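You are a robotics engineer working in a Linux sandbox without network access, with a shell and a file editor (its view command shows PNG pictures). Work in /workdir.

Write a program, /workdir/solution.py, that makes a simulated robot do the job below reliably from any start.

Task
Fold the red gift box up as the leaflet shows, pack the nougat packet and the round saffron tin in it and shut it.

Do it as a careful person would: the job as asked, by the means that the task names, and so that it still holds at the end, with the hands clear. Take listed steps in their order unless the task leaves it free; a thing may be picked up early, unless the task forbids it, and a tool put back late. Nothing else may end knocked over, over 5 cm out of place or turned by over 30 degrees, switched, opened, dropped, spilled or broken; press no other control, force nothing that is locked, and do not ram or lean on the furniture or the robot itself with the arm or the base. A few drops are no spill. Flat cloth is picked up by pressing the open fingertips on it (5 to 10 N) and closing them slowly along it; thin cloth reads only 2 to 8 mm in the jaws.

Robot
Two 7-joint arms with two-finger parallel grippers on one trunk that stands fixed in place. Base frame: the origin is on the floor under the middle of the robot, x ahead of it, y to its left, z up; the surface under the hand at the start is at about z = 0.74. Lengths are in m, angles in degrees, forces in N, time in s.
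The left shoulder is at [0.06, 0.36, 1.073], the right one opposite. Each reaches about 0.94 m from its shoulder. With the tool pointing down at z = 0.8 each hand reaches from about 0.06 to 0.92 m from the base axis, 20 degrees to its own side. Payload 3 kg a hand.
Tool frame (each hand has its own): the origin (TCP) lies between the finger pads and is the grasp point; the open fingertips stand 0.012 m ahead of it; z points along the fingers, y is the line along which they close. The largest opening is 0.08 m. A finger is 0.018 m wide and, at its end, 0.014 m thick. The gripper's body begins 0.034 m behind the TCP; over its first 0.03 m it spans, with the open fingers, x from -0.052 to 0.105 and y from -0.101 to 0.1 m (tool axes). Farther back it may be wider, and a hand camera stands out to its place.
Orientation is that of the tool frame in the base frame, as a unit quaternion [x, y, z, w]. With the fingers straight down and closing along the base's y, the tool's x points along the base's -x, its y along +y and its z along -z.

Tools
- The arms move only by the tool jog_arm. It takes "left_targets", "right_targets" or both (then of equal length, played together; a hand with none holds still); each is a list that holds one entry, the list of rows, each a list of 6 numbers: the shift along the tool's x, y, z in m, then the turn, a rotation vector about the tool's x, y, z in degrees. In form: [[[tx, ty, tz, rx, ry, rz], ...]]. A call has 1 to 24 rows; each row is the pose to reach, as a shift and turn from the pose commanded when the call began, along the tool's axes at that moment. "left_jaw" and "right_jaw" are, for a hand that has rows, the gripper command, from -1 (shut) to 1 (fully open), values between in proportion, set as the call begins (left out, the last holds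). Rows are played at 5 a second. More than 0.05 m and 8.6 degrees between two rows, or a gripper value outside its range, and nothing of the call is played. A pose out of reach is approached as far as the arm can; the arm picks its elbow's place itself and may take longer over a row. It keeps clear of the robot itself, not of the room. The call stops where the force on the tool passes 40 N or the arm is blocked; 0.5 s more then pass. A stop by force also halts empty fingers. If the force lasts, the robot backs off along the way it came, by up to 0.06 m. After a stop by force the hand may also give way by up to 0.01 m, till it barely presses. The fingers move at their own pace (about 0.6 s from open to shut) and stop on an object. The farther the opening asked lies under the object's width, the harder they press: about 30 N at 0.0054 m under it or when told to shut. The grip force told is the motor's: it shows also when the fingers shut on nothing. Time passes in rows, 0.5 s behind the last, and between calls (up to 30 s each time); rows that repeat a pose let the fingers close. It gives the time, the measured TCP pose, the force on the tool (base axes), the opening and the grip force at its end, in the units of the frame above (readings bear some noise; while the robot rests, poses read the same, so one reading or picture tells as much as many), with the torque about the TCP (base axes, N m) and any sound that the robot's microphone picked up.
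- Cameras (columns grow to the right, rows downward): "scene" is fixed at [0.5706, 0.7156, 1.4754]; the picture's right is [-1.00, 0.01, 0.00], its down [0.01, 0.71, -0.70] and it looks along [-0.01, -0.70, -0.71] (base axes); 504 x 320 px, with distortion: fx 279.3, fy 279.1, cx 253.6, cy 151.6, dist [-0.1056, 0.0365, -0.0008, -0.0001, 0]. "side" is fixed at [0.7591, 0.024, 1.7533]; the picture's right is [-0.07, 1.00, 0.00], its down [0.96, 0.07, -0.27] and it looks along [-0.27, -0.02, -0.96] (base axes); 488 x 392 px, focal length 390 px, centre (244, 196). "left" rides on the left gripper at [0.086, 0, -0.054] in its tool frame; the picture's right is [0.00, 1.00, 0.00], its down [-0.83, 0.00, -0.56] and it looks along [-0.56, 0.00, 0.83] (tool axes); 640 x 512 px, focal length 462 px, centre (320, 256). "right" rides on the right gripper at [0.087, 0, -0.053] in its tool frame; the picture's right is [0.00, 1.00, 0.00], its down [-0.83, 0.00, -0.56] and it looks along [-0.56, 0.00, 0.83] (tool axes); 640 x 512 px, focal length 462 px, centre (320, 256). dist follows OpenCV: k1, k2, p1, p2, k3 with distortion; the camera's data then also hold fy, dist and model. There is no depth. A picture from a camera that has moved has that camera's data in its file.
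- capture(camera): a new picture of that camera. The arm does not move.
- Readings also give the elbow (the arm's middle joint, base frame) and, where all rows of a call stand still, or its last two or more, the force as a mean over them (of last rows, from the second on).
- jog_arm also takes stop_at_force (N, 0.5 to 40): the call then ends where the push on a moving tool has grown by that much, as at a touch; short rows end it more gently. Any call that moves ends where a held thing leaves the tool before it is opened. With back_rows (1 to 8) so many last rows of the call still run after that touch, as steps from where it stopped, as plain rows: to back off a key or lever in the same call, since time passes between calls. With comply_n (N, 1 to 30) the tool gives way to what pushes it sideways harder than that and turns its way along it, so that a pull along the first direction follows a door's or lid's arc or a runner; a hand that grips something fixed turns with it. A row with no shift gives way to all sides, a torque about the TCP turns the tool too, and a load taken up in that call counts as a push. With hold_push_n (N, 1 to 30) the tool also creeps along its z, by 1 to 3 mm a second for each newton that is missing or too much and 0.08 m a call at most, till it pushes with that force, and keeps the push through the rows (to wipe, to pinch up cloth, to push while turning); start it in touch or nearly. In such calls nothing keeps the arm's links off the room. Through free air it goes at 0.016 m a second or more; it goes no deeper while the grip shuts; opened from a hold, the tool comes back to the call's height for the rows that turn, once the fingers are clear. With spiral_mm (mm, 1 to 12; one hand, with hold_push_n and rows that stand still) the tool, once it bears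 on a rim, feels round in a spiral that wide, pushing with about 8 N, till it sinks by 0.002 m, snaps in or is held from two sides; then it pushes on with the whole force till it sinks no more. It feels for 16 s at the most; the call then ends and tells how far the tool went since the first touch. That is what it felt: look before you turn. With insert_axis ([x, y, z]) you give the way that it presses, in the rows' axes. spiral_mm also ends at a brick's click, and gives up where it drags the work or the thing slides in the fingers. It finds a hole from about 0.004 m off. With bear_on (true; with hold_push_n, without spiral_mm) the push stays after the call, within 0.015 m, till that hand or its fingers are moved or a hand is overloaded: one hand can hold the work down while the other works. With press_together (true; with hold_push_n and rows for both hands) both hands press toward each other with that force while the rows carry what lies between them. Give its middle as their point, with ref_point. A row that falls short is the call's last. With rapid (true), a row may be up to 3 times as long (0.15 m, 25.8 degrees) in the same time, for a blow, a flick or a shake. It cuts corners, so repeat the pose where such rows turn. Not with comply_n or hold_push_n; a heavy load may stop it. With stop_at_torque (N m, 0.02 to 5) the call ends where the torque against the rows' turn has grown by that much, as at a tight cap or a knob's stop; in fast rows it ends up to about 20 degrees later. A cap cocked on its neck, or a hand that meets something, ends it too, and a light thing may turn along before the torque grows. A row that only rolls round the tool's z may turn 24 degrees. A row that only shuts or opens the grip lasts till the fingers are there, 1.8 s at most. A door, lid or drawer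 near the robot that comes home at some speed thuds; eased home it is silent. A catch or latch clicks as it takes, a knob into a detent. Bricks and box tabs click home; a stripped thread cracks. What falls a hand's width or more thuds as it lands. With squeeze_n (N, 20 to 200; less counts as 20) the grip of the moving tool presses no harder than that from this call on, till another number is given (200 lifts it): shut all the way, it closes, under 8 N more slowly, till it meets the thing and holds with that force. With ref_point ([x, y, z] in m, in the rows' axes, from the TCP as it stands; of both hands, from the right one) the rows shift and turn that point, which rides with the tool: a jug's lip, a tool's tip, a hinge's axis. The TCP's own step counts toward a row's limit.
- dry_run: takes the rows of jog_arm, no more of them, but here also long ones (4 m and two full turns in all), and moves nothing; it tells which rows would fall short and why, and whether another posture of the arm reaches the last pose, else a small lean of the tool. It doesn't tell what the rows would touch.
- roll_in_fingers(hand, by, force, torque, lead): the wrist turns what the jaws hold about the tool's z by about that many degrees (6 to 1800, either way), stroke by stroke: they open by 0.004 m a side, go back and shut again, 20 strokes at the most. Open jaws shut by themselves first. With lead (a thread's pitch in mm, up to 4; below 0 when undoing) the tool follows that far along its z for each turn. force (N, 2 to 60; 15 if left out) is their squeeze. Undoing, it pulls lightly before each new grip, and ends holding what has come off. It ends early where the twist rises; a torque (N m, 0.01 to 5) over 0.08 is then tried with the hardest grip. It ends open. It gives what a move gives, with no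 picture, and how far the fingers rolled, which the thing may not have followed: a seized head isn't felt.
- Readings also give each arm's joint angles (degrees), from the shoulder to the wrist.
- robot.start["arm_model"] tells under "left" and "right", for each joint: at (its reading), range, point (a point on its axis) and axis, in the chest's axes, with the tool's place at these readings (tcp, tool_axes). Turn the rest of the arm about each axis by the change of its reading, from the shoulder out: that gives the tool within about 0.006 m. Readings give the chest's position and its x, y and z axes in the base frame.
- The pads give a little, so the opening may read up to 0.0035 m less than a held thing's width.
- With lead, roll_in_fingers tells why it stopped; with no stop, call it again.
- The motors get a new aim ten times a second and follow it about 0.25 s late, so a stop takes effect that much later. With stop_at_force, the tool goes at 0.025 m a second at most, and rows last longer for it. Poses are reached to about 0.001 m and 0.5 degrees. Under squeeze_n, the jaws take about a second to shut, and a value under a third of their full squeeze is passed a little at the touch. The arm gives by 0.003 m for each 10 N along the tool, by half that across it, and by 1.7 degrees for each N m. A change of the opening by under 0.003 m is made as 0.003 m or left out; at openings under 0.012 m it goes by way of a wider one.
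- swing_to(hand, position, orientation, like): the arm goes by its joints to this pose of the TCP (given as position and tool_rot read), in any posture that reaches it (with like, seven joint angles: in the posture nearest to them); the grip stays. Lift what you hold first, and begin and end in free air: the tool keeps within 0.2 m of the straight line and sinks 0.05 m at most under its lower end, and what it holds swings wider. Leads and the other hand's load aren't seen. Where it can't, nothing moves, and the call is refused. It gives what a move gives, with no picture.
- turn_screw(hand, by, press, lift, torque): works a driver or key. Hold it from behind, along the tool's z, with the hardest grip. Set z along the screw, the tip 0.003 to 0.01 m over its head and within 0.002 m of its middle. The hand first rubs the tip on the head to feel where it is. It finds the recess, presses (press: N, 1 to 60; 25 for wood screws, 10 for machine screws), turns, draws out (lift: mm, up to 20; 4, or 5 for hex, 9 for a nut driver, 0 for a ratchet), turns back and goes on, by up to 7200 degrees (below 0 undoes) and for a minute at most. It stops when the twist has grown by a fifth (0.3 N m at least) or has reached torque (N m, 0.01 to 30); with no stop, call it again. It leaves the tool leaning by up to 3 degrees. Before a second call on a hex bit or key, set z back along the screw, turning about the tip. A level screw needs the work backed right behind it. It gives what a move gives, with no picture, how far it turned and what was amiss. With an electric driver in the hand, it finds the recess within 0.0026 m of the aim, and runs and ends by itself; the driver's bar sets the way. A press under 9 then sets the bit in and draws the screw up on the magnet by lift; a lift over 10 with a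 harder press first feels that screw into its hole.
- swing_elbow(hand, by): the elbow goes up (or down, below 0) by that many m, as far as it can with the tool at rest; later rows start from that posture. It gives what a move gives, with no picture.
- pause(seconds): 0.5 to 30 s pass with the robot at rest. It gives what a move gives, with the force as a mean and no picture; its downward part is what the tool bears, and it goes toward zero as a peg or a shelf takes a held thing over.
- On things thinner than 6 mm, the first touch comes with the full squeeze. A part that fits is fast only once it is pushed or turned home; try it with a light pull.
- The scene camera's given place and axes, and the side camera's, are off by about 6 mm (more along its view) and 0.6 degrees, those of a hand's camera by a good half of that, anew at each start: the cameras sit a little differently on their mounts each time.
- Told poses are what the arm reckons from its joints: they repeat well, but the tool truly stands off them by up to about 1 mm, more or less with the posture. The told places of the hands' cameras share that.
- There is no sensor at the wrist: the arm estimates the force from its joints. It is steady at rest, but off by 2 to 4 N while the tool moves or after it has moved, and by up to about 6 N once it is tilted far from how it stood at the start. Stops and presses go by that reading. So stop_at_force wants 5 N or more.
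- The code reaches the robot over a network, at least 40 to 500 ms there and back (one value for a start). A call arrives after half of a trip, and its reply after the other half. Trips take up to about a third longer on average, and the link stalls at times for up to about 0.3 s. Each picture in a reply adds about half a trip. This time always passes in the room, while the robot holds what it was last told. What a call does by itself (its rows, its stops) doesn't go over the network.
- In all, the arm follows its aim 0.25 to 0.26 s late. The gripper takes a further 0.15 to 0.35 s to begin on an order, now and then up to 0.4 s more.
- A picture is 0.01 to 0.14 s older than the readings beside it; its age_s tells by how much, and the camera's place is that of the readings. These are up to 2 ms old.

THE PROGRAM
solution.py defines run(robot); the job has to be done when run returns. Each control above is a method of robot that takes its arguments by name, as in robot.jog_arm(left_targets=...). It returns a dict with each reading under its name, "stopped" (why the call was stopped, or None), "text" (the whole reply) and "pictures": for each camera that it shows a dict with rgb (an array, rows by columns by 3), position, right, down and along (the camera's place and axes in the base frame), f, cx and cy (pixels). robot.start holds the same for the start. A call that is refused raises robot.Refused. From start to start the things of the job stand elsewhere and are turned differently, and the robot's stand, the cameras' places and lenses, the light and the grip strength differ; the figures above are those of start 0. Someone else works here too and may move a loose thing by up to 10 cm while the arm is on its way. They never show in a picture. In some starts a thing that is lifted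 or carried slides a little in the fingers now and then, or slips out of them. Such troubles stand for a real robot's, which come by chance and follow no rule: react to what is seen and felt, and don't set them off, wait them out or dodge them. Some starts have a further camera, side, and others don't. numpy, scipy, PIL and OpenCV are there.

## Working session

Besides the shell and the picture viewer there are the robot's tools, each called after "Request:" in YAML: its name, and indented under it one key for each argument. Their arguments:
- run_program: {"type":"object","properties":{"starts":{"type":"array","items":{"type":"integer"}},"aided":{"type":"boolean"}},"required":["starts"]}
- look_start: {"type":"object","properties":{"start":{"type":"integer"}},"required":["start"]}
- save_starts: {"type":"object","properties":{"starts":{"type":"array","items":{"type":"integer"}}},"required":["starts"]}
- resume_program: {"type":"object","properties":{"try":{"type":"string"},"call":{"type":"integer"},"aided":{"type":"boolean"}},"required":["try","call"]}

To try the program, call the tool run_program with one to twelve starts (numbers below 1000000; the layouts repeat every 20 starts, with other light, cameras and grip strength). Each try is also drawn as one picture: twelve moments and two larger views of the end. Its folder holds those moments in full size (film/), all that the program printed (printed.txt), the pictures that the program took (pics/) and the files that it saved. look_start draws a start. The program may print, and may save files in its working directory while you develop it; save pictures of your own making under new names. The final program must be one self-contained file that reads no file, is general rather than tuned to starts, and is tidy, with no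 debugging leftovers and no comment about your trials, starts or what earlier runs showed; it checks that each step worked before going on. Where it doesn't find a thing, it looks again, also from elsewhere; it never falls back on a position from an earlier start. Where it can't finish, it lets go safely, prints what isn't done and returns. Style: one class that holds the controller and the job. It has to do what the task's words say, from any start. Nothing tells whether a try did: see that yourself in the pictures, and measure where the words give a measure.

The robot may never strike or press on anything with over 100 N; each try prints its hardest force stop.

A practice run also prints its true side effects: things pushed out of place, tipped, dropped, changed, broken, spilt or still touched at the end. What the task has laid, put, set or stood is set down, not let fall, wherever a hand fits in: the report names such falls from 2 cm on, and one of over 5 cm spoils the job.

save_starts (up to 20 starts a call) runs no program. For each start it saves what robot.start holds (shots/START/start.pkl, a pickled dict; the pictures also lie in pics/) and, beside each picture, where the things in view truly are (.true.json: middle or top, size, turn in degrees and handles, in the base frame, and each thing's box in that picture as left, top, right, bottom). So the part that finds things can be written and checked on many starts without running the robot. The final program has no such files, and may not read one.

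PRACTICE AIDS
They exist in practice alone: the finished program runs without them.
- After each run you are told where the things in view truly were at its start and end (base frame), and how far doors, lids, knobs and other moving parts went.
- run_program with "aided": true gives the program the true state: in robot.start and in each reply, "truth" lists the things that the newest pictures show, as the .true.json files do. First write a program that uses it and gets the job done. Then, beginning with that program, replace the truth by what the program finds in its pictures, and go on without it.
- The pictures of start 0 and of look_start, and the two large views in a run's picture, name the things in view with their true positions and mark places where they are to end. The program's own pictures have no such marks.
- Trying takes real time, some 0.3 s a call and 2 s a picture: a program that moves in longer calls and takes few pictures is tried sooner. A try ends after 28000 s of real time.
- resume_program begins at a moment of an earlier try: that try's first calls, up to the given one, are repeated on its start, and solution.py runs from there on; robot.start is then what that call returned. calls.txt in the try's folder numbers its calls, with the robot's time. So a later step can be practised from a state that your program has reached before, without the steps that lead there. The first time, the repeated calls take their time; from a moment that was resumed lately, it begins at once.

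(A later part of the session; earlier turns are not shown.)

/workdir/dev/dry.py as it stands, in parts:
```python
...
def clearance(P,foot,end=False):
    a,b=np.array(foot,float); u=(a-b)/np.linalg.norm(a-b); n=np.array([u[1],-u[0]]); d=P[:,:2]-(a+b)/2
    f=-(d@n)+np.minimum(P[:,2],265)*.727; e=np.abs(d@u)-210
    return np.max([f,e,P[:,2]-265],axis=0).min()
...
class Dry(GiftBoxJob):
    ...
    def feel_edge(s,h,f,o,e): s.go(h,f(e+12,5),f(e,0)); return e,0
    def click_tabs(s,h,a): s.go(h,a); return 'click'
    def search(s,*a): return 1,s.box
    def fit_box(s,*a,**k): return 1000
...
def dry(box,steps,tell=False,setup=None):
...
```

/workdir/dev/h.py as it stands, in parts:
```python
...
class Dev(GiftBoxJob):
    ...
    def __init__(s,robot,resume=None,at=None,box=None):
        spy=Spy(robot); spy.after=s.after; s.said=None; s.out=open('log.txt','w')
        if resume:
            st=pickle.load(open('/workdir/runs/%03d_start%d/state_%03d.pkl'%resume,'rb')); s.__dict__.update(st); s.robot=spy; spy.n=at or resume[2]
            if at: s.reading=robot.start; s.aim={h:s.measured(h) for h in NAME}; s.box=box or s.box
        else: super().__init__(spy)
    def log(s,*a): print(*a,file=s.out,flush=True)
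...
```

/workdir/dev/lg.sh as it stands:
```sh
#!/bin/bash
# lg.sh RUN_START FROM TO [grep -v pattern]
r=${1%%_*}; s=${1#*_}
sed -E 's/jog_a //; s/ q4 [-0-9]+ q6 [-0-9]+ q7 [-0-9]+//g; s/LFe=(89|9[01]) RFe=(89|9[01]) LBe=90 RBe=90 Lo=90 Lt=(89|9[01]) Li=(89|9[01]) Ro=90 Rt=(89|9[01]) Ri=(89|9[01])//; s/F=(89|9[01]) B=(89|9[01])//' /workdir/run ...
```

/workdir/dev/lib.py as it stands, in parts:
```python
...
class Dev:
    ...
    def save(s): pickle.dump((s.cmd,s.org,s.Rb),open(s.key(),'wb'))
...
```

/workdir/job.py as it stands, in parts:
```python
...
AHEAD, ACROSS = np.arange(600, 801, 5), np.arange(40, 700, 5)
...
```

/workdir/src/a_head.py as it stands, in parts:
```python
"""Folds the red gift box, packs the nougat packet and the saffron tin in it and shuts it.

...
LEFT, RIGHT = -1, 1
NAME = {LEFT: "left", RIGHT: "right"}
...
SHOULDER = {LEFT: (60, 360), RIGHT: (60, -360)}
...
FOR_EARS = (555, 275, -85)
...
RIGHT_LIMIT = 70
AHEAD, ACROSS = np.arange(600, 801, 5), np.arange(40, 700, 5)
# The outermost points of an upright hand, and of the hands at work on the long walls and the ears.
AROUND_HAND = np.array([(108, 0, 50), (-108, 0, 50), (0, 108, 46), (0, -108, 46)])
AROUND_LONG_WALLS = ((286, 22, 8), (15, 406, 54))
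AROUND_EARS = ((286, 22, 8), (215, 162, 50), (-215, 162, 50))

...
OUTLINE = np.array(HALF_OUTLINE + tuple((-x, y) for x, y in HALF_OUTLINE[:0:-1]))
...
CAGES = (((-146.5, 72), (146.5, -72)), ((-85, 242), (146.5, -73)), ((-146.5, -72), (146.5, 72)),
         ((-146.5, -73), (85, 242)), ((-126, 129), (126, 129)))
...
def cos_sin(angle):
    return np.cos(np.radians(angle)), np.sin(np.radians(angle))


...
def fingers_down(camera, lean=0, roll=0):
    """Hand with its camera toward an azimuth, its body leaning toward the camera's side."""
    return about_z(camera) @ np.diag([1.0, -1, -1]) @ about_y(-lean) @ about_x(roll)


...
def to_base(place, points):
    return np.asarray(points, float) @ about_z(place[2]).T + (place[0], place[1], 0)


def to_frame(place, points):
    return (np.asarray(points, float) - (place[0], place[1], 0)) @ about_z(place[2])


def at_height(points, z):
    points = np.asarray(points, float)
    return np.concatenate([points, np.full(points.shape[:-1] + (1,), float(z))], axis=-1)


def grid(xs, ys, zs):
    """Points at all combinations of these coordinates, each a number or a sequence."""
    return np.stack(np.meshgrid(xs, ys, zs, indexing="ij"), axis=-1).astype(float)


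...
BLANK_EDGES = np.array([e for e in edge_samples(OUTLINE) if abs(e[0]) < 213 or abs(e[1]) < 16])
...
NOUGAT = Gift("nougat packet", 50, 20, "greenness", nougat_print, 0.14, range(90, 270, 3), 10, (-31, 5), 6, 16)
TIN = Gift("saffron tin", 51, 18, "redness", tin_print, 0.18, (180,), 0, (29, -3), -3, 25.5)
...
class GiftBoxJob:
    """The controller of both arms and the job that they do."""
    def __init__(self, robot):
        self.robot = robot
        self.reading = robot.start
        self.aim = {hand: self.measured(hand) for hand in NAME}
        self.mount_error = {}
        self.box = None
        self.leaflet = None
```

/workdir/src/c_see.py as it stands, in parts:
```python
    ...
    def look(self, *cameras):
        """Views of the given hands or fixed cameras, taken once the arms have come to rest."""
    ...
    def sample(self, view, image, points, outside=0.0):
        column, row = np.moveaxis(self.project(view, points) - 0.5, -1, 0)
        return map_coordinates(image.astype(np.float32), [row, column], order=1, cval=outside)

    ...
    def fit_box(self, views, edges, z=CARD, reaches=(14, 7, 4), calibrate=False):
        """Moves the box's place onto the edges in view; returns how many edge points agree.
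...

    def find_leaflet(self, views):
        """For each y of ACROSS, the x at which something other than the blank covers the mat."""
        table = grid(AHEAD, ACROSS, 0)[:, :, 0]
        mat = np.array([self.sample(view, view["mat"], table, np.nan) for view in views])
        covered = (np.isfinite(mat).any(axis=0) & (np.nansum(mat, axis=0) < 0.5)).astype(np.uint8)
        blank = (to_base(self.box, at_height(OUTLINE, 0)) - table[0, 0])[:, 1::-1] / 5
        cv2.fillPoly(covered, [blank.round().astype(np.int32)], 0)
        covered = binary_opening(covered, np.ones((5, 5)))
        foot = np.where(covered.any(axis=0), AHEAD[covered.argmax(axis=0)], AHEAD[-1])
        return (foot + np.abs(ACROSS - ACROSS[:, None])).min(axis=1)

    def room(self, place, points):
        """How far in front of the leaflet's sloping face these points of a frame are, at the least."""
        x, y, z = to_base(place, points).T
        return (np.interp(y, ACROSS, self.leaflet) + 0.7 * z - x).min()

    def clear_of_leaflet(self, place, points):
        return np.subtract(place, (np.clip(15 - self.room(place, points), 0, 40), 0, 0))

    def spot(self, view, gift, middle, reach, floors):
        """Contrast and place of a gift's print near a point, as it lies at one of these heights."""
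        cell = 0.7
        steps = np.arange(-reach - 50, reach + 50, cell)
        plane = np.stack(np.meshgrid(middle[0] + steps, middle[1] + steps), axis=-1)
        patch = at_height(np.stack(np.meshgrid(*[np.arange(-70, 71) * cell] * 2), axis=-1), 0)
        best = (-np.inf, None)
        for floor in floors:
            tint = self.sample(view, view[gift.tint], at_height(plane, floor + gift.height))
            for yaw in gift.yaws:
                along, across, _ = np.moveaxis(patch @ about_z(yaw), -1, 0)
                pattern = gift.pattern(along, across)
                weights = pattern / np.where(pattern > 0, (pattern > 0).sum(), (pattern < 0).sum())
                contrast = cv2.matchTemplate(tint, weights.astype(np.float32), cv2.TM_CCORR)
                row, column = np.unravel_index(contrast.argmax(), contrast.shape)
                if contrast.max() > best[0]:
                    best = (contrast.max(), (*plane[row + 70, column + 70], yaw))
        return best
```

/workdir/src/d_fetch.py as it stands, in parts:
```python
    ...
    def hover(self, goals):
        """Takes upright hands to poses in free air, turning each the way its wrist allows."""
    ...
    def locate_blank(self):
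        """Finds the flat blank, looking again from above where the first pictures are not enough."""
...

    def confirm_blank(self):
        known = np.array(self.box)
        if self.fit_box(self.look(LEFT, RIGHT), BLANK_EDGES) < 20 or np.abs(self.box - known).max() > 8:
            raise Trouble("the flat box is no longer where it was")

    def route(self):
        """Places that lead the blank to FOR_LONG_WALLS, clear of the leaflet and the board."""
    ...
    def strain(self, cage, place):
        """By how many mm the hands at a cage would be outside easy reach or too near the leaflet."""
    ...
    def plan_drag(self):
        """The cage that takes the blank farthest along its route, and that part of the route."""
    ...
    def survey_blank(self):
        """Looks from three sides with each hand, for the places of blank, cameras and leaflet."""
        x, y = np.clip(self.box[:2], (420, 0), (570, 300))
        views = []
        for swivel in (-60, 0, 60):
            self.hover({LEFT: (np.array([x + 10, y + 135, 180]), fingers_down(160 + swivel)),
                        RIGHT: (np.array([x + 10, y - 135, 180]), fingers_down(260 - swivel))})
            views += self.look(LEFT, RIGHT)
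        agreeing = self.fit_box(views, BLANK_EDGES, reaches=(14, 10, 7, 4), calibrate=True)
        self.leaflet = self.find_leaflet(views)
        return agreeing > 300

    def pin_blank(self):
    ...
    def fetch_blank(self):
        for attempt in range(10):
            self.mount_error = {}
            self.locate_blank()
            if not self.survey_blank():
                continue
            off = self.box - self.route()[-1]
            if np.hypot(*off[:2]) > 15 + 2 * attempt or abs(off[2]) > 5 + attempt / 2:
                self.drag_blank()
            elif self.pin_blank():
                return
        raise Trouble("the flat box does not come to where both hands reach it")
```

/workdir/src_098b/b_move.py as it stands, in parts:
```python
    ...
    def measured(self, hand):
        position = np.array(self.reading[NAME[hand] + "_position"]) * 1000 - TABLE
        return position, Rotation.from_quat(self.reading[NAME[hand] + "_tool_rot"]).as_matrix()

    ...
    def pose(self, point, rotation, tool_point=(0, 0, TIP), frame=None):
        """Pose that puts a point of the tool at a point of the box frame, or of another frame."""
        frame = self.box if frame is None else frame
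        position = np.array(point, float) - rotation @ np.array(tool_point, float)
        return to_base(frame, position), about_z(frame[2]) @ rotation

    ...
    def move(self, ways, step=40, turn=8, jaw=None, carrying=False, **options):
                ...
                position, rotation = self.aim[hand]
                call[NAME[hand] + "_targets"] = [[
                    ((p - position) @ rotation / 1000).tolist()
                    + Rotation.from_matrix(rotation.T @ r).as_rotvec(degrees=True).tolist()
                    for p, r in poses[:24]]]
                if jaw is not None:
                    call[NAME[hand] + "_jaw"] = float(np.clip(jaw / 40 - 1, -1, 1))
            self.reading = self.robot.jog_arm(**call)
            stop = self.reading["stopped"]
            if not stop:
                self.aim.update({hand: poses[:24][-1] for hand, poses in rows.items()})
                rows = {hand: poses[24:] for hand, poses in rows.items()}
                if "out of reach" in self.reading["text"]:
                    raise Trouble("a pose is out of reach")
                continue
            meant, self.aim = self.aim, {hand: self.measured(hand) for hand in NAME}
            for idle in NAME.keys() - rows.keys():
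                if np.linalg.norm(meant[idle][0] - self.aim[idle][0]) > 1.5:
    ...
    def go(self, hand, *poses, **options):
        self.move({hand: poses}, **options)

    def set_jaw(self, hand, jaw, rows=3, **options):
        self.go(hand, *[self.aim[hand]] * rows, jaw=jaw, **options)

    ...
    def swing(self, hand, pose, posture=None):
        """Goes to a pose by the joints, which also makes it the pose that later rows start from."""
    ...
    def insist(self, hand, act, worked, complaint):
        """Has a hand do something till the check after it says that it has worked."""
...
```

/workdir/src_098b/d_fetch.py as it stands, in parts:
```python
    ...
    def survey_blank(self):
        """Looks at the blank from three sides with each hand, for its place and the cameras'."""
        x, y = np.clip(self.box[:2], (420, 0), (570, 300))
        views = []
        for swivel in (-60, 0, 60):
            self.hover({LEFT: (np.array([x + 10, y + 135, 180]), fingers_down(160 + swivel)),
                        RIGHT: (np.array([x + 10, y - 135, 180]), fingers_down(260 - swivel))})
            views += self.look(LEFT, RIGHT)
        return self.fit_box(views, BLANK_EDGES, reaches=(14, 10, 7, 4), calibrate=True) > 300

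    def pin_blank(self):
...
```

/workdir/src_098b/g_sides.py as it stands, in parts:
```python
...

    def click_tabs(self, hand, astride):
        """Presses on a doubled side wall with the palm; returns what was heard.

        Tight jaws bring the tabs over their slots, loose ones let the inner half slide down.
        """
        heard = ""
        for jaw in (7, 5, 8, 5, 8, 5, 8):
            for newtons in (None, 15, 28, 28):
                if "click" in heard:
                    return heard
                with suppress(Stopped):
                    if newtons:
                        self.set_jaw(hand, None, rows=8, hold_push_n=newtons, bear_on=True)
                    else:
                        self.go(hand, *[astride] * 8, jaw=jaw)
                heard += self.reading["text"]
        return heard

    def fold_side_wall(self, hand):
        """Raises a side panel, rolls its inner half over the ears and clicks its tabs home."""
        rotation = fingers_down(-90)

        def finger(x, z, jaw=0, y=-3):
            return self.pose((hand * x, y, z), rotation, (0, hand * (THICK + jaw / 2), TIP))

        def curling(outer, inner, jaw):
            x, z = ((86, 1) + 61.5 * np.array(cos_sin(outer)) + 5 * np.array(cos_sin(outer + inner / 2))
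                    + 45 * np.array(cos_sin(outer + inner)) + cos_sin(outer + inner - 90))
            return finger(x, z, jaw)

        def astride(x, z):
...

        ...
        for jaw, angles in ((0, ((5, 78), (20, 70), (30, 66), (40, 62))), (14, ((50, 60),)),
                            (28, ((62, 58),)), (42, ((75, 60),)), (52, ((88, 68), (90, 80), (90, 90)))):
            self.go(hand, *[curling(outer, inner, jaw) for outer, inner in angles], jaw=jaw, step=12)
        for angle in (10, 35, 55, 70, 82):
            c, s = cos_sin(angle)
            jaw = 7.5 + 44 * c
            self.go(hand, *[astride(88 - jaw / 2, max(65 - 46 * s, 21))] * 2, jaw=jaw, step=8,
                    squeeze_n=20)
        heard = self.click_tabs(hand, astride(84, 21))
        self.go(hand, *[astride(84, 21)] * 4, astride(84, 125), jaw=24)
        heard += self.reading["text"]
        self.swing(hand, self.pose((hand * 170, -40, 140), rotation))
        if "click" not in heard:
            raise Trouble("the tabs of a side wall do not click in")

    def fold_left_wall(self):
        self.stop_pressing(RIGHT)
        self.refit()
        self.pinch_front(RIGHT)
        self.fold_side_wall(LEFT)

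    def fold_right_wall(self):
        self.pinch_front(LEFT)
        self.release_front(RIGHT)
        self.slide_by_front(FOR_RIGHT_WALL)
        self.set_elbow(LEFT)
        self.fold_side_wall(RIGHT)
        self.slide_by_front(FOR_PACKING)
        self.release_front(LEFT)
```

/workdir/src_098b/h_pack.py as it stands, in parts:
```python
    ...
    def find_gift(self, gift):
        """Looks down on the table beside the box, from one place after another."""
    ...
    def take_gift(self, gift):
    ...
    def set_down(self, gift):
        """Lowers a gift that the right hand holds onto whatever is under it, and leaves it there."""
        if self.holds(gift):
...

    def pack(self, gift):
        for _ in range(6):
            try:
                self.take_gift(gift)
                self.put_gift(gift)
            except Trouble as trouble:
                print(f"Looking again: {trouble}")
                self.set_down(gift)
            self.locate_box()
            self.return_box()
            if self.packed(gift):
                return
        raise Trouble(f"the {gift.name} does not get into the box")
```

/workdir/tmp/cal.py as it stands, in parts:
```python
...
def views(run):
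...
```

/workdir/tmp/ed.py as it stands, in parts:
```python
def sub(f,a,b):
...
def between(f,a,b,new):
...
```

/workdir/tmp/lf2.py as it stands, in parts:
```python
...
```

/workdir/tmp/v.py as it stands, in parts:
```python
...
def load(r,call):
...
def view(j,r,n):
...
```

View /workdir/tmp/a.png

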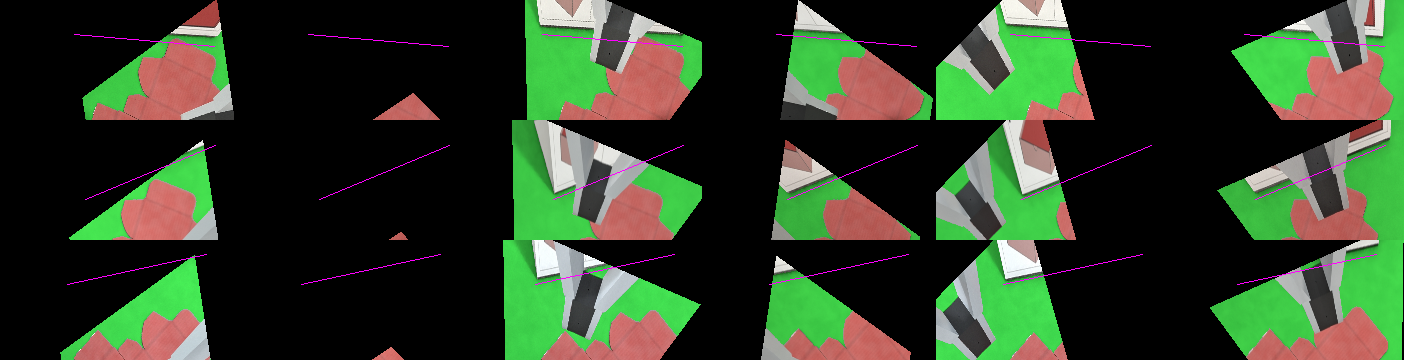

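```bash
cd /workdir/tmp; cat > e1.py <<'E'
from ed import *
sub('c_see.py','''        mat = np.array([self.sample(view, view["mat"], table, np.nan) for view in views])
''','''        fingers = np.zeros(views[0]["mat"].shape)
        fingers[355:, 160:-160] = np.nan
        mat = np.array([self.sample(view, view["mat"] + fingers, table, np.nan) for view in views])
''')
sub('c_see.py','AHEAD[covered.argmax(axis=0)], AHEAD[-1])','AHEAD[covered.argmax(axis=0)] - 12, AHEAD[-1])')
sub('c_see.py','binary_opening(covered, np.ones((5, 5)))','binary_opening(covered, np.ones((4, 4)))')
E
python e1.py; python ../dev/build.py; python lf2.py; python -c "
from PIL import Image
Image.open('../runs/098_start9/pics/013_left.png').resize((320,256)).save('o.png')"
```

```text
95_16 
96_1 min 800 err +0@40..+0 | min 603 err -197@475..+0 | min 800 err +0@40..+0
96_11 min 738 err -15@165..+29 | min 738 err -15@165..+29 | min 588 err -212@275..+0
96_19 min 753 err -23@165..+0 | min 588 err -199@145..+0 | min 588 err -212@90..+0
96_2 min 768 err -9@300..+23 | min 628 err -153@185..+0 | min 588 err -212@385..+0
96_4 min 800 err +0@40..+0 | min 588 err -212@385..+0
96_7 min 800 err +0@40..+0 | min 588 err -212@440..+0
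97_1 min 800 err +0@40..+0 | min 800 err +0@40..+0 | min 800 err +0@40..+0
97_13 min 693 err -4@295..+22 | min 693 err -5@245..+22 | min 693 err -6@265..+28
97_15 min 703 err -1@465..+43
97_2 min 768 err -9@300..+23 | min 768 err -9@300..+23 | min 800 err +0@325..+28
97_4 min 800 err +0@40..+0 | min 588 err -212@680..+0
97_7 min 800 err +0@40..+0 | min 800 err +0@40..+0
98_0 min 800 err +0@45..+0 | min 800 err +0@45..+0
98_15 min 703 err -1@465..+43 | min 698 err -0@490..+52 | min 698 err -1@485..+49
98_17 min 758 err -1@390..+33 | min 748 err -3@380..+31 | min 748 err +0@40..+31
98_3 min 743 err -0@110..+25 | min 733 err -11@60..+21 | min 748 err +0@255..+23
98_5 min 800 err +0@180..+26 | min 763 err -15@60..+15 | min 800 err +0@180..+26
98_6 min 773 err -6@250..+14 | min 800 err +0@40..+28 | min 800 err +0@40..+28
98_8 min 753 err +0@515..+53 | min 748 err +0@515..+53 | min 753 err +0@515..+52
98_9 min 663 err +0@40..+71 | min 673 err +0@40..+78 | min 678 err +0@40..+78
```

```bash
cd /workdir/tmp; cat > e1.py <<'E'
from ed import *
between('c_see.py','    def find_leaflet','    def room','')
sub('a_head.py','np.arange(40, 700, 5)','np.arange(40, 600, 5)')
sub('d_fetch.py','''    def confirm_blank(self):''','''    def locate_leaflet(self):
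        """Notes for each y of ACROSS the x at which something other than the blank covers the mat."""
        self.hover({hand: (np.array([500, 280 - hand * 140, 340.0]), fingers_down(180)) for hand in NAME})
        table = grid(AHEAD, ACROSS, 0)[:, :, 0]
        mat = sum(self.sample(view, view["mat"], table) for view in self.look(LEFT, RIGHT))
        covered = (mat < 0.5).astype(np.uint8)
        blank = (to_base(self.box, at_height(OUTLINE, 0)) - table[0, 0])[:, 1::-1] / 5
        cv2.fillPoly(covered, [blank.round().astype(np.int32)], 0)
        covered = binary_opening(covered, np.ones((4, 4)))
        foot = np.where(covered.any(axis=0), AHEAD[covered.argmax(axis=0)] - 12, AHEAD[-1])
        self.leaflet = (foot + np.abs(ACROSS - ACROSS[:, None])).min(axis=1)

    def confirm_blank(self):''')
sub('d_fetch.py','''        """Looks from three sides with each hand, for the places of blank, cameras and leaflet."""''','''        """Looks at the blank from three sides with each hand, for its place and the cameras'."""''')
sub('d_fetch.py','''        agreeing = self.fit_box(views, BLANK_EDGES, reaches=(14, 10, 7, 4), calibrate=True)
        self.leaflet = self.find_leaflet(views)
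        return agreeing > 300
''','''        return self.fit_box(views, BLANK_EDGES, reaches=(14, 10, 7, 4), calibrate=True) > 300
''')
sub('d_fetch.py','''            self.locate_blank()
            if not''','''            self.locate_blank()
            self.locate_leaflet()
            if not''')
s=open('/workdir/src/c_see.py').read(); i=s.index('    def room'); j=s.index('    def spot'); part=s[i:j]
open('/workdir/src/c_see.py','w').write(s[:i]+s[j:])
sub('d_fetch.py','    def confirm_blank(self):',part+'    def confirm_blank(self):')
E
python e1.py; python ../dev/build.py; cat > g6.py <<'E'
from v import *
from dev.dry import FEET,clearance,hand_points
rng=np.random.default_rng(0)
def front(f):
    (x1,y1),(x0,y0)=f; return np.minimum(800,(np.where((ACROSS>=y0)&(ACROSS<=y1),np.interp(ACROSS,(y0,y1),(x0,x1)),999)+np.abs(ACROSS-ACROSS[:,None])).min(1))
def sim(box,f,show):
    j=GiftBoxJob.__new__(GiftBoxJob); j.box=box; o=[]; j.leaflet=front(f); worst=99; ws=0
    for k in range(9):
        off=j.box-j.route()[-1]
        if np.hypot(*off[:2])<15+2*k and abs(off[2])<5+k/2: break
        cage,pl=j.plan_drag()
        if not pl: o.append('EMPTY'); break
        T=np.array([to_base(p,at_height(cage,0))[:,:2] for p in pl]); c=CAGES.index(cage)
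        cl=min(clearance(np.vstack([to_base(p,s+AROUND_HAND) for s in at_height(cage,0)]),f) for p in pl); worst=min(worst,cl); st=max(j.strain(cage,p) for p in pl); ws=max(ws,st)
        o.append('c%d n%d s%.0f cl%.0f rl%.0f'%(c,len(pl),st,cl,np.linalg.norm(T[:,0]-SHOULDER[LEFT],axis=1).min()))
        sg=np.sign(pl[-1][2]-pl[0][2]); j.box=tuple(pl[-1])
        if c%5 in(1,3) and len(pl)>2 and sg>0: j.box=(*to_base(j.box,(5,6,0))[:2],j.box[2]-4)
    else: o.append('FAIL')
    if show or len(o)>3 or worst<5 or ws>50 or o[-1:] in (['EMPTY'],['FAIL']): print(show,np.round(box),'' if show else np.round(f).ravel(),' | '.join(o),'->',np.round(j.box),j.clear_of_leaflet(FOR_EARS,AROUND_EARS)[0].round())
for s in range(20):
    x=json.load(open(f'/workdir/shots/{s}/pics/000_scene.true.json')); x=x if isinstance(x,list) else x.get('things',x)
    b=[t for t in x if t['name']=='red gift box']
    sim((b[0]['centre'][0]*1000,b[0]['centre'][1]*1000,b[0]['yaw']),FEET[s],'s%d'%s)
print(); n=0
while n<150:
    box=(rng.uniform(410,570),rng.uniform(80,300),rng.uniform(-150,35)); m=np.array([rng.uniform(710,850),rng.uniform(0,320)]); a=np.radians(rng.uniform(-20,20)); u=210*np.array([np.sin(a),np.cos(a)]); f=(m+u,m-u)
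    if clearance(to_base(box,at_height(OUTLINE,0)),f)>15: n+=1; sim(box,f,'')
E
python g6.py
```

```text
s0 [552. 146.  -9.]  c1 n19 s-22 cl42 rl448 -> [450. 242. -38.] 555.0
s1 [ 554.  267. -104.]  c0 n20 s-13 cl190 rl373 | c1 n6 s-111 cl295 rl488 -> [458. 244. -42.] 555.0
s2 [480. 201.  26.]  c8 n10 s29 cl167 rl402 | c1 n14 s22 cl98 rl338 -> [450. 242. -38.] 555.0
s3 [462. 219. -78.]  c1 n15 s-25 cl81 rl488 -> [458. 244. -42.] 555.0
s4 [469. 129. -33.]  c1 n15 s-110 cl217 rl470 -> [450. 242. -38.] 555.0
s5 [ 458.  129. -120.]  c4 n16 s-8 cl95 rl491 | c1 n14 s-31 cl108 rl488 -> [458. 244. -42.] 555.0
s6 [495. 100. -81.]  c0 n15 s-7 cl154 rl367 | c1 n5 s-111 cl147 rl488 -> [458. 244. -42.] 555.0
s7 [511. 160. -30.]  c1 n14 s-106 cl113 rl488 -> [450. 242. -38.] 555.0
s8 [ 465.  233. -112.]  c4 n13 s-6 cl51 rl484 | c1 n14 s-29 cl32 rl488 -> [458. 244. -42.] 555.0
s9 [ 414.  266. -109.]  c4 n16 s-1 cl52 rl402 | c1 n11 s-36 cl54 rl451 -> [419. 244. -42.] 555.0
s10 [566. 224. -49.]  c1 n16 s-77 cl184 rl488 -> [458. 244. -42.] 555.0
s11 [454.  89. -99.]  c0 n17 s-6 cl125 rl366 | c1 n6 s-101 cl195 rl488 -> [458. 244. -42.] 555.0
s12 [533. 158. -37.]  c1 n16 s-103 cl136 rl488 -> [450. 242. -38.] 555.0
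s13 [472. 203.  -7.]  c1 n12 s-9 cl67 rl369 -> [442. 242. -38.] 555.0
s14 [456. 185. -59.]  c1 n9 s-82 cl107 rl480 -> [449. 244. -42.] 534.0
s15 [440. 193. -81.]  c0 n10 s-5 cl162 rl365 | c1 n7 s-93 cl39 rl488 -> [458. 244. -42.] 555.0
s16 [ 565.  160. -143.]  c2 n19 s-5 cl112 rl365 | c0 n15 s-6 cl156 rl366 | c1 n5 s-110 cl171 rl488 -> [458. 244. -42.] 555.0
s17 [ 436.  295. -136.]  c4 n20 s-7 cl99 rl494 | c0 n10 s-4 cl183 rl364 | c1 n6 s-100 cl87 rl488 -> [458. 244. -42.] 555.0
s18 [486. 177. -86.]  c0 n14 s-3 cl179 rl363 | c1 n5 s-111 cl187 rl488 -> [458. 244. -42.] 555.0
s19 [524. 275.  10.]  c8 n8 s13 cl77 rl533 | c1 n11 s0 cl91 rl420 -> [450. 242. -38.] 555.0

 [434. 294.  15.] [786. 360. 864. -53.] c8 n6 s58 cl187 rl438 | c1 n14 s26 cl157 rl334 -> [450. 242. -38.] 555.0
 [422.  95.  11.] [750. 363. 848. -45.] c8 n20 s74 cl47 rl400 -> [450. 242. -38.] 555.0
 [ 493.  174. -142.] [688. 507. 786.  98.] c2 n13 s-8 cl100 rl368 | c4 n12 s-7 cl61 rl470 | c0 n6 s-5 cl161 rl365 | c1 n8 s-82 cl30 rl488 -> [458. 244. -42.] 555.0
 [438. 209.  27.] [821. 523. 799. 104.] c7 n12 s59 cl140 rl475 | c1 n12 s19 cl146 rl341 -> [450. 242. -38.] 555.0
 [421. 250.   2.] [ 733.  302.  798. -113.] c1 n15 s63 cl109 rl297 -> [450. 242. -38.] 555.0
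 [423. 151.  22.] [770. 496. 782.  77.] c8 n20 s71 cl66 rl357 -> [449. 235. -35.] 555.0
 [439. 183.  34.] [688. 327. 736. -90.] c8 n15 s60 cl101 rl324 | c1 n11 s8 cl63 rl352 -> [434. 242. -38.] 555.0
 [425. 133.  -1.] [873. 329. 782. -81.] c1 n15 s74 cl168 rl286 -> [450. 242. -38.] 555.0
 [423. 103.   8.] [760. 392. 759. -28.] c8 n19 s74 cl46 rl412 -> [450. 242. -38.] 555.0
 [415. 109.   4.] [844. 521. 769. 107.] c8 n18 s80 cl91 rl423 -> [450. 242. -38.] 555.0
 [453. 161.   7.] [686. 493. 734.  76.] c8 n5 s50 cl66 rl452 | c1 n12 s23 cl70 rl337 -> [445. 242. -38.] 555.0
 [412. 110.  -0.] [692. 379. 821. -21.] c1 n18 s90 cl96 rl270 -> [450. 242. -38.] 555.0
 [452. 111.  29.] [829. 490. 836.  70.] c8 n14 s55 cl188 rl348 | c1 n11 s8 cl181 rl352 -> [450. 242. -38.] 555.0
```

```bash
cd /workdir; grep -h click_tabs runs/09[78]_start{0,1,2,3,4,6,9,13,15}/log.txt 2>/dev/null | sed -E 's/.*p\[ *(-?[0-9]+) +(-?[0-9]+) +(-?[0-9]+)\].*/\3/' | sort -n | uniq -c | tr '\n' ' '; echo; for r in 98_0 98_9 97_13; do W=120 dev/lg.sh $r 0 999 | grep -E "click_tabs" | cut -c1-170; echo; done
```

```text
      4 29      10 30      32 31      11 32      14 33       1 49       9 50 
#237 click_tabs:875 l p[-84 -3 33] F[3 -1 -1] w7 >> stopped in row 8 (left hand): the held thing left the tool; the comm
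#238 click_tabs:873 l p[-84 -2 31] F[1 -2 13] w8 [-1 -0 -1] tuck=3 LFe=90 RFe=93 LBe=90 RBe=90 Lo=90 Lt=71 Li=108
#239 click_tabs:873 l p[-84 -2 31] F[-2 -5 26] w8 [-1 -0 -1] tuck=3 LFe=90 RFe=93 LBe=90 RBe=90 Lo=90 Lt=74 Li=105
#240 click_tabs:873 l p[-84 -2 31] F[-2 -5 26] w8
#241 click_tabs:875 l p[-84 -2 31] F[-2 -5 29] w8
#242 click_tabs:873 l p[-84 -2 31] F[1 0 0] w6 >> stopped in row 2 (left hand): the force on the tool passed its limit a
#243 click_tabs:873 l p[-84 -2 31] F[-3 -7 27] w6 [-0 -1 -1] tuck=3 LFe=90 RFe=93 LBe=90 RBe=90 Lo=90 Lt=72 Li=108
#244 click_tabs:873 l p[-84 -1 31] F[-4 -7 29] w6 [-0 -1 -1] tuck=3 LFe=90 RFe=93 LBe=90 RBe=90 Lo=90 Lt=76 Li=105
#245 click_tabs:875 l p[-83 -2 29] F[0 -3 21] w9 >> heard: click, click [-0 +0 -1] tuck=3 LFe=91 RFe=93 LBe=91 RBe=90 Lo
#290 click_tabs:875 r p[84 -3 32] F[0 -1 1] w6 >> stopped in row 4 (right hand): the held thing left the tool; the comma
#291 click_tabs:875 l p[-45 -55 49] F[3 1 3] w2 [-0 +1 -0] tuck=3 LFe=90 RFe=90 LBe=90 RBe=90 Lo=90 Lt=92 Li=87 Ro=90 Rt
#292 click_tabs:875 r p[83 -3 32] F[0 -2 1] w6 [-0 +1 -0] tuck=3 LFe=90 RFe=90 LBe=90 RBe=90 Lo=90 Lt=92 Li=87 Ro=90 Rt=
#293 click_tabs:873 r p[83 -3 31] F[2 -7 15] w7 [-0 +0 -0] tuck=3 LFe=90 RFe=90 LBe=90 RBe=90 Lo=90 Lt=92 Li=87 Ro=90 Rt
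#294 click_tabs:873 r p[83 -2 29] F[5 -9 27] w8 >> heard: click, click [-0 +0 -0] tuck=3 LFe=90 RFe=90 LBe=90 RBe=90 Lo=

#418 click_tabs:875 l p[-84 -3 33] F[0 -1 1] w11 >> stopped in row 5 (left hand): the held thing left the tool; the comm
#419 click_tabs:875 r p[44 -57 50] F[-2 2 2] w2 [-1 -1 -0] tuck=3 LFe=90 RFe=96 LBe=90 RBe=91 Lo=90 Lt=52 Li=127
#420 click_tabs:875 l p[-84 -3 33] F[0 0 -1] w7 [-1 -1 -0] tuck=3 LFe=90 RFe=96 LBe=90 RBe=91 Lo=90 Lt=53 Li=126
#421 click_tabs:873 l p[-84 -3 31] F[-4 -6 14] w7 [-1 -1 -0] tuck=3 LFe=90 RFe=96 LBe=90 RBe=91 Lo=90 Lt=78 Li=101
#422 click_tabs:873 l p[-84 -2 30] F[-4 -6 27] w7 >> heard: click, click [-1 -1 -0] tuck=3 LFe=90 RFe=96 LBe=90 RBe=91 L
#465 click_tabs:875 r p[84 -3 33] F[-1 2 1] w7 >> stopped in row 8 (right hand): the held thing left the tool; the comma
#466 click_tabs:875 l p[-44 -56 50] F[0 -3 5] w2
#467 click_tabs:873 r p[84 -2 32] F[4 -3 15] w7 [+1 +0 -0] tuck=3 LFe=90 RFe=90 LBe=90 RBe=90 Lo=90 Lt=90 Li=89 Ro=90 Rt
#468 click_tabs:873 r p[84 -1 32] F[0 0 4] w7 >> stopped in row 3 (right hand): the force on the tool passed its limit a
#469 click_tabs:873 l p[-45 -56 50] F[0 1 5] w2 [+0 +1 -0] tuck=3 LFe=90 RFe=90 LBe=90 RBe=90 Lo=90 Lt=90 Li=89 Ro=90 Rt
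#470 click_tabs:873 r p[83 -1 30] F[6 -9 27] w8 >> heard: click, click [+0 +1 -0] tuck=3
```

```bash
cd /workdir; grep -h -B1 "heard" runs/09[3-8]_start*/log.txt | paste -sd' ' | sed 's/ -- /\n/g' | sed -E 's/^#[0-9]+ [a-z_]+ ([a-z_]+):.*>> (heard.*)/\1 \2/' | cut -c1-80 | sort | uniq -c
```

```text
     11 click_tabs heard: click, click
     19 fold_side_wall heard: click, click
```

```bash
cd /workdir/tmp; cat > e1.py <<'E'
from ed import *
sub('a_head.py','AROUND_EARS = ((286, 22, 8), (215, 162, 50), (-215, 162, 50))','AROUND_EARS = ((286, 22, 8), (215, 162, 50), (180, 162, 50), (-180, 162, 50))')
sub('a_head.py','''        self.leaflet = None
''','''        self.leaflet = None
        self.clicks = 0
''')
sub('b_move.py','''            stop = self.reading["stopped"]
            if not stop:''','''            self.clicks += self.reading["text"].count("click")
            stop = self.reading["stopped"]
            if not stop:''')
between('g_sides.py','    def click_tabs','    def fold_side_wall','''    def click_tabs(self, hand, astride):
        """Presses on a doubled side wall with the palm till it clicks, or gives way under the palm.

        Tight jaws bring the tabs over their slots, loose ones let the inner half slide down.
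        """
        before = self.clicks
        for jaw in (7, 5, 8, 5, 8, 5, 8):
            for newtons in (None, 15, 28, 28):
                if self.clicks > before or self.measured(hand)[0][2] < astride[0][2] - 9:
                    return
                with suppress(Stopped):
                    if newtons:
                        self.set_jaw(hand, None, rows=8, hold_push_n=newtons, bear_on=True)
                    else:
                        self.go(hand, *[astride] * 8, jaw=jaw)

''')
sub('g_sides.py','+ 45 * np.array(cos_sin(outer + inner))','+ 38 * np.array(cos_sin(outer + inner))')
between('g_sides.py','        heard = self.click_tabs','    def fold_left_wall','''        self.click_tabs(hand, astride(84, 21))
        self.go(hand, *[astride(84, 21)] * 4, astride(84, 125), jaw=24)
        self.swing(hand, self.pose((hand * 170, -40, 140), rotation))

    def lock_side_wall(self, hand):
        before = self.clicks
        self.insist(hand, partial(self.fold_side_wall, hand), lambda: self.clicks > before,
                    "the tabs of a side wall do not click in")

''')
sub('g_sides.py','self.fold_side_wall(LEFT)','self.lock_side_wall(LEFT)')
sub('g_sides.py','self.fold_side_wall(RIGHT)','self.lock_side_wall(RIGHT)')
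sub('h_pack.py','''    def pack(self, gift):
        for _ in range(6):
            try:
''','''    def make_room(self):
        """Sets the tin aside if it lies where a finger has to go down beside the packet."""
        nougat, tin = self.find_gift(NOUGAT), self.find_gift(TIN)
        along, across, _ = to_frame(nougat, at_height(tin[:2], 0))
        if abs(along - NOUGAT.off_middle) < 42 and abs(across) < 82:
            self.take_gift(TIN._replace(yaws=(nougat[2] % 180 + 90,)))
            position, rotation = self.aim[RIGHT]
            aside = to_base(nougat, (along, np.copysign(92, across), position[2]))
            self.go(RIGHT, (aside, rotation), step=20, carrying=True)
            self.set_down(TIN)

    def pack(self, gift):
        for _ in range(6):
            try:
                if gift is NOUGAT:
                    self.make_room()
''')
E
python e1.py; cd ..; python dev/build.py
python - <<'E'
s=open('/workdir/dev/h.py').read()
s=s.replace("    def search(s,*a):","""    def locate_leaflet(s):
        super().locate_leaflet(); s.log('   leaflet',s.leaflet[::8].astype(int),'goal',s.route()[-1])
    def search(s,*a):""")
s=s.replace("s.__dict__.update(st);","s.__dict__.update(dict(clicks=0,leaflet=ACROSS*0+800),**st);")
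open('/workdir/dev/h.py','w').write(s)
s=open('/workdir/dev/dry.py').read()
s=s.replace("s.go(h,a); return 'click'","s.go(h,a); s.clicks+=2").replace("j.box=box;","j.box=box; j.leaflet=ACROSS*0+800;")
open('/workdir/dev/dry.py','w').write(s)
E
python dev/dry.py; grep -c click runs/098_start0/log.txt; grep -h "click" runs/098_start0/log.txt | grep -v click_tabs; cat solution.py
```

```text
pin_blank         sig 0.115 mrg  -1 gap  79 low 136 q6  41 q4 121..136 9:123 13:131 11:161 15:171 14:179
fold_front_wall   sig 0.087 mrg  47 gap  32 low 151 q6  14 q4 106..122 14:214 13:240 8:251 9:252 11:265
raise_back_wall   sig 0.081 mrg   1 gap  64 low 146 q6  23 q4  74..156 14:7 9:10 15:20 8:55 17:58
crease_back_wall  sig 0.129 mrg   8 gap  42 low 161 q6  67 q4 109..153 9:44 13:75 15:98 11:119 17:137
turn_for_ears     sig 0.078 mrg  18 gap  76 low 136 q6  20 q4  73..156 14:4 8:47 3:55 13:65 9:81
fold_ears-1       sig 0.093 mrg   3 gap  76 low 117 q6  20 q4 101..156 9:5 15:34 14:39 13:72 17:77
fold_ears1        sig 0.048 mrg  12 gap  76 low 101 q6   5 q4  49..130 14:-9 8:38 13:49 3:49 9:51
straighten_walls  sig 0.039 mrg  16 gap  94 low 199 q6  19 q4  88..158 9:58 13:62 11:94 15:102 8:122
fold_left_wall    sig 0.078 mrg  29 gap -10 low 128 q6  30 q4  89..140 14:39 8:94 3:98 9:100 13:110
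fold_right_wall   sig 0.072 mrg  16 gap -10 low 153 q6  31 q4  65..157 14:113 9:134 13:143 11:175 3:175
locate_box        sig 0.116 mrg  51 gap 173 low 263 q6  44 q4 119..123 14:288 3:353 8:368 13:385 5:399
packedGi          sig 0.094 mrg  48 gap  48 low 263 q6  50 q4  86..114 14:302 9:314 13:318 11:343 8:351
fold_wings        sig 0.060 mrg  16 gap  64 low 137 q6   0 q4  92..153 9:42 14:61 13:68 15:99 3:107
shut_box          sig 0.037 mrg  23 gap  87 low 148 q6  27 q4  47..151 13:168 14:169 9:175 11:193 8:195
16
   >> heard: click, click
   >> heard: click, click
import sys; sys.path.insert(0,"/workdir")
from dev.h import *
def run(robot):
    Dev(robot).whole()
```

Request:
run_program:
  starts: [3,5,8,9,14,17,10,16]
  aided: true

```text
start 3: the program crashed; ended at 257 s after 136 calls; force stops 0; side effects: gift box front is still touched; picture: runs/099_start3/film.png
truly, at the start (base frame, m): red gift box middle [0.462, 0.219, 0.741], turned -78.0 degrees; nougat packet middle [0.469, -0.075, 0.76], turned -51.0 degrees; red gift box inside top [0.466, 0.22, 0.742], turned -78.0 degrees; round saffron tin middle [0.398, -0.141, 0.759], turned -39.0 degrees; gift board middle [0.436, -0.106, 0.746], turned -47.0 degrees; red gift box left back ear middle [0.523, 0.342, 0.741], turned to -0.0 degrees (shut 90.0, open 0.0); red gift box back wall middle [0.547, 0.237, 0.741], turned to -0.1 degrees (shut 90.0, open 0.0); red gift box left outer wall middle [0.438, 0.333, 0.741], turned to 0.0 degrees (shut 90.0, open 0.0); red gift box left lid wing middle [0.611, 0.354, 0.741], turned to -0.0 degrees (shut 90.0, open 0.0); red gift box left wall top middle [0.431, 0.366, 0.741], turned to -0.0 degrees (shut 90.0, open 0.0); red gift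 box lid middle [0.631, 0.255, 0.741], turned to 0.1 degrees (shut 90.0, open 0.0); red gift box left inner wall middle [0.424, 0.398, 0.741], turned to -0.0 degrees (shut 90.0, open 0.0); red gift box left front ear middle [0.356, 0.307, 0.741], turned to 0.0 degrees (shut 90.0, open 0.0); red gift box right inner wall middle [0.5, 0.04, 0.741], turned to -0.1 degrees (shut 90.0, open 0.0); red gift box front wall middle [0.377, 0.201, 0.741], turned to 0.0 degrees (shut 90.0, open 0.0); red gift box right back ear middle [0.568, 0.131, 0.741], turned to -0.0 degrees (shut 90.0, open 0.0)
truly, at the end (base frame, m): red gift box middle [0.553, 0.274, 0.741], turned -85.0 degrees; nougat packet middle [0.478, -0.077, 0.759], turned -54.0 degrees; red gift box inside top [0.557, 0.274, 0.742], turned -85.0 degrees; round saffron tin middle [0.404, -0.139, 0.758], turned -42.0 degrees; red gift box right inner wall middle [0.569, 0.091, 0.741], turned to 0.2 degrees (shut 90.0, open 0.0); red gift box right wall top middle [0.566, 0.124, 0.741], turned to -0.3 degrees (shut 90.0, open 0.0); red gift box front wall middle [0.497, 0.269, 0.772], turned to 89.9 degrees (shut 90.0, open 0.0); red gift box right outer wall middle [0.563, 0.157, 0.741], turned to 0.2 degrees (shut 90.0, open 0.0); red gift box left front ear middle [0.486, 0.376, 0.77], turned to -4.0 degrees (shut 90.0, open 0.0); red gift box right back ear middle [0.623, 0.172, 0.77], turned to -11.2 degrees (shut 90.0, open 0.0); red gift box right front ear middle [0.505, 0.161, 0.77], turned to -4.0 degrees (shut 90.0, open 0.0); red gift box left outer wall middle [0.542, 0.39, 0.741], turned to 0.0 degrees (shut 90.0, open 0.0); red gift box back wall middle [0.609, 0.279, 0.772], turned to 89.4 degrees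 (shut 90.0, open 0.0); red gift box right lid wing middle [0.617, 0.178, 0.859], turned to 0.1 degrees (shut 90.0, open 0.0); red gift box lid middle [0.608, 0.279, 0.858], turned to 2.1 degrees (shut 90.0, open 0.0); red gift box left wall top middle [0.539, 0.423, 0.741], turned to 0.8 degrees (shut 90.0, open 0.0)
truly, parts that move: red gift box left back ear turns from 90 (shut) to 0 (open) degrees: -0 at the start, -25.8 to 0.6 on the way, -11.2 at the end; red gift box back wall turns from 90 (shut) to 0 (open) degrees: -0.1 at the start, -0.6 to 151.1 on the way, 89.4 at the end; red gift box left outer wall turns from 90 (shut) to 0 (open) degrees: 0 at the start, 0 to 0.4 on the way, 0 at the end; red gift box left lid wing turns from 90 (shut) to 0 (open) degrees: -0 at the start, -0 to 1.2 on the way, 1 at the end; red gift box left wall top turns from 90 (shut) to 0 (open) degrees: -0 at the start, -0 to 0.8 on the way, 0.8 at the end; red gift box lid turns from 90 (shut) to 0 (open) degrees: 0.1 at the start, 0 to 13.3 on the way, 2.1 at the end; red gift box left inner wall turns from 90 (shut) to 0 (open) degrees: -0 at the start, -0 to 0.9 on the way, 0.9 at the end; red gift box left front ear turns from 90 (shut) to 0 (open) degrees: 0 at the start, -16.4 to 1.1 on the way, -4 at the end
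Traceback (most recent call last):
  File "solution.py", line 4, in run
    Dev(robot).whole()
    ~~~~~~~~~~~~~~~~^^
  File "/workdir/dev/h.py", line 76, in whole
    ok=s.steps(*['fetch_blank','fold_front_wall','raise_back_wall','crease_back_wall','turn_for_ears',('fold_ears',LEFT),('fold_ears',RIGHT),'straighten_walls','fold_left_wall','fold_right_wall',('pack',NOUGAT),('pack',TIN),'fold_wings','shut_box'][skip:])
  File "/workdir/dev/h.py", line 87, in steps
    try: getattr(s,name)(*args)
         ~~~~~~~~~~~~~~~^^^^^^^
  File "/workdir/job.py", line 815, in turn_for_ears
    self.hold_panel(RIGHT)
    ~~~~~~~~~~~~~~~^^^^^^^
  File "/workdir/job.py", line 632, in hold_panel
    self.go(hand, self.pose((hand * 190, -10, 110), rotation), over(8), jaw=76)
    ~~~~~~~^^^^^^^^^^^^^^^^^^^^^^^^^^^^^^^^^^^^^^^^^^^^^^^^^^^^^^^^^^^^^^^^^^^^
  File "/workdir/job.py", line 256, in go
    self.move({hand: poses}, **options)
    ~~~~~~~~~^^^^^^^^^^^^^^^^^^^^^^^^^^
  File "/workdir/dev/h.py", line 82, in move
    if f.f_code.co_name not in s.fine: return super().move(ways,**k)
                                              ~~~~~~~~~~~~^^^^^^^^^^
  File "/workdir/job.py", line 232, in move
    self.reading = self.robot.jog_arm(**call)
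                   ~~~~~~~~~~~~~~~~~~^^^^^^^^
  File "/workdir/dev/h.py", line 16, in g
    r=f(**a); s.n+=1; s.see(r); s.after(k,a,r); return r
                                ~~~~~~~^^^^^^^
  File "/workdir/dev/h.py", line 55, in after
    o+=' | %s p%s F%s w%.0f q4 %.0f q6 %.0f q7 %.0f'%(NAME[h][0],to_frame(s.box or (0,0,0),s.measured(h)[0]).round().astype(int),F.round().astype(int),s.opening(h),q[3],q[5],q[6])
                                                                          ^^^^^^^^^^^^^^^^
ValueError: The truth value of an array with more than one element is ambiguous. Use a.any() or a.all()

start 5: the program crashed; ended at 289 s after 176 calls; force stops 0; side effects: gift box front is still touched; picture: runs/099_start5/film.png
truly, at the start (base frame, m): red gift box middle [0.458, 0.129, 0.741], turned -120.0 degrees; nougat packet middle [0.509, -0.336, 0.759], turned 123.0 degrees; red gift box inside top [0.461, 0.127, 0.742], turned -120.0 degrees; round saffron tin middle [0.586, -0.277, 0.758], turned 135.0 degrees; red gift box left inner wall middle [0.549, 0.288, 0.741], turned to 0.0 degrees (shut 90.0, open 0.0); red gift box left wall top middle [0.533, 0.259, 0.741], turned to 0.0 degrees (shut 90.0, open 0.0); red gift box left back ear middle [0.586, 0.18, 0.741], turned to 0.0 degrees (shut 90.0, open 0.0); red gift box left outer wall middle [0.516, 0.23, 0.741], turned to -0.0 degrees (shut 90.0, open 0.0); gift board middle [0.544, -0.309, 0.744], turned 127.0 degrees; red gift box left lid wing middle [0.659, 0.129, 0.741], turned to 0.0 degrees (shut 90.0, open 0.0); red gift box left front ear middle [0.438, 0.265, 0.741], turned to -0.0 degrees (shut 90.0, open 0.0); red gift box back wall middle [0.533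, 0.085, 0.741], turned to -0.0 degrees (shut 90.0, open 0.0); gift box leaflet middle [0.881, 0.085, 0.873], turned -101.0 degrees; red gift box lid middle [0.608, 0.043, 0.741], turned to -0.0 degrees (shut 90.0, open 0.0); red gift box front wall middle [0.383, 0.172, 0.741], turned to 0.0 degrees (shut 90.0, open 0.0); red gift box tuck flap middle [0.68, 0.002, 0.741], turned to -0.0 degrees (shut 90.0, open 0.0)
truly, at the end (base frame, m): red gift box middle [0.555, 0.272, 0.741], turned -85.0 degrees; nougat packet middle [0.509, -0.336, 0.759], turned 123.0 degrees; red gift box inside top [0.559, 0.273, 0.742], turned -85.0 degrees; round saffron tin middle [0.586, -0.277, 0.758], turned 135.0 degrees; red gift box right inner wall middle [0.572, 0.09, 0.741], turned to 0.1 degrees (shut 90.0, open 0.0); red gift box right wall top middle [0.569, 0.123, 0.741], turned to -0.2 degrees (shut 90.0, open 0.0); red gift box front wall middle [0.499, 0.267, 0.772], turned to 89.7 degrees (shut 90.0, open 0.0); red gift box right outer wall middle [0.566, 0.156, 0.741], turned to 0.1 degrees (shut 90.0, open 0.0); red gift box left front ear middle [0.486, 0.374, 0.771], turned to -7.1 degrees (shut 90.0, open 0.0); red gift box right front ear middle [0.506, 0.159, 0.771], turned to -7.1 degrees (shut 90.0, open 0.0); red gift box right back ear middle [0.626, 0.171, 0.77], turned to -8.7 degrees (shut 90.0, open 0.0); red gift box left outer wall middle [0.544, 0.389, 0.741], turned to 0.1 degrees (shut 90.0, open 0.0); red gift box back wall middle [0.612, 0.278, 0.772], turned to 87.6 degrees (shut 90.0, open 0.0); red gift box right lid wing middle [0.624, 0.178, 0.859], turned to 0.0 degrees (shut 90.0, open 0.0); red gift box lid middle [0.615, 0.278, 0.858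], turned to 1.0 degrees (shut 90.0, open 0.0); red gift box left wall top middle [0.541, 0.422, 0.741], turned to 0.1 degrees (shut 90.0, open 0.0)
truly, parts that move: red gift box left inner wall turns from 90 (shut) to 0 (open) degrees: 0 at the start, 0 to 0 on the way, -0 at the end; red gift box left wall top turns from 90 (shut) to 0 (open) degrees: 0 at the start, 0 to 0.1 on the way, 0.1 at the end; red gift box left back ear turns from 90 (shut) to 0 (open) degrees: 0 at the start, -21.6 to 0.1 on the way, -8.7 at the end; red gift box left outer wall turns from 90 (shut) to 0 (open) degrees: -0 at the start, -0 to 0.1 on the way, 0.1 at the end; red gift box left lid wing turns from 90 (shut) to 0 (open) degrees: 0 at the start, 0 to 0.1 on the way, 0.1 at the end; red gift box left front ear turns from 90 (shut) to 0 (open) degrees: -0 at the start, -19.7 to 0.1 on the way, -7.1 at the end; red gift box back wall turns from 90 (shut) to 0 (open) degrees: -0 at the start, -0 to 149.6 on the way, 87.6 at the end; red gift box lid turns from 90 (shut) to 0 (open) degrees: -0 at the start, -0 to 5.8 on the way, 1 at the end
Traceback (most recent call last):
  File "solution.py", line 4, in run
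    Dev(robot).whole()
    ~~~~~~~~~~~~~~~~^^
  File "/workdir/dev/h.py", line 76, in whole
    ok=s.steps(*['fetch_blank','fold_front_wall','raise_back_wall','crease_back_wall','turn_for_ears',('fold_ears',LEFT),('fold_ears',RIGHT),'straighten_walls','fold_left_wall','fold_right_wall',('pack',NOUGAT),('pack',TIN),'fold_wings','shut_box'][skip:])
  File "/workdir/dev/h.py", line 87, in steps
    try: getattr(s,name)(*args)
         ~~~~~~~~~~~~~~~^^^^^^^
  File "/workdir/job.py", line 815, in turn_for_ears
    self.hold_panel(RIGHT)
    ~~~~~~~~~~~~~~~^^^^^^^
  File "/workdir/job.py", line 632, in hold_panel
    self.go(hand, self.pose((hand * 190, -10, 110), rotation), over(8), jaw=76)
    ~~~~~~~^^^^^^^^^^^^^^^^^^^^^^^^^^^^^^^^^^^^^^^^^^^^^^^^^^^^^^^^^^^^^^^^^^^^
  File "/workdir/job.py", line 256, in go
    self.move({hand: poses}, **options)
    ~~~~~~~~~^^^^^^^^^^^^^^^^^^^^^^^^^^
  File "/workdir/dev/h.py", line 82, in move
    if f.f_code.co_name not in s.fine: return super().move(ways,**k)
                                              ~~~~~~~~~~~~^^^^^^^^^^
  File "/workdir/job.py", line 232, in move
    self.reading = self.robot.jog_arm(**call)
                   ~~~~~~~~~~~~~~~~~~^^^^^^^^
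  File "/workdir/dev/h.py", line 16, in g
    r=f(**a); s.n+=1; s.see(r); s.after(k,a,r); return r
                                ~~~~~~~^^^^^^^
  File "/workdir/dev/h.py", line 55, in after
    o+=' | %s p%s F%s w%.0f q4 %.0f q6 %.0f q7 %.0f'%(NAME[h][0],to_frame(s.box or (0,0,0),s.measured(h)[0]).round().astype(int),F.round().astype(int),s.opening(h),q[3],q[5],q[6])
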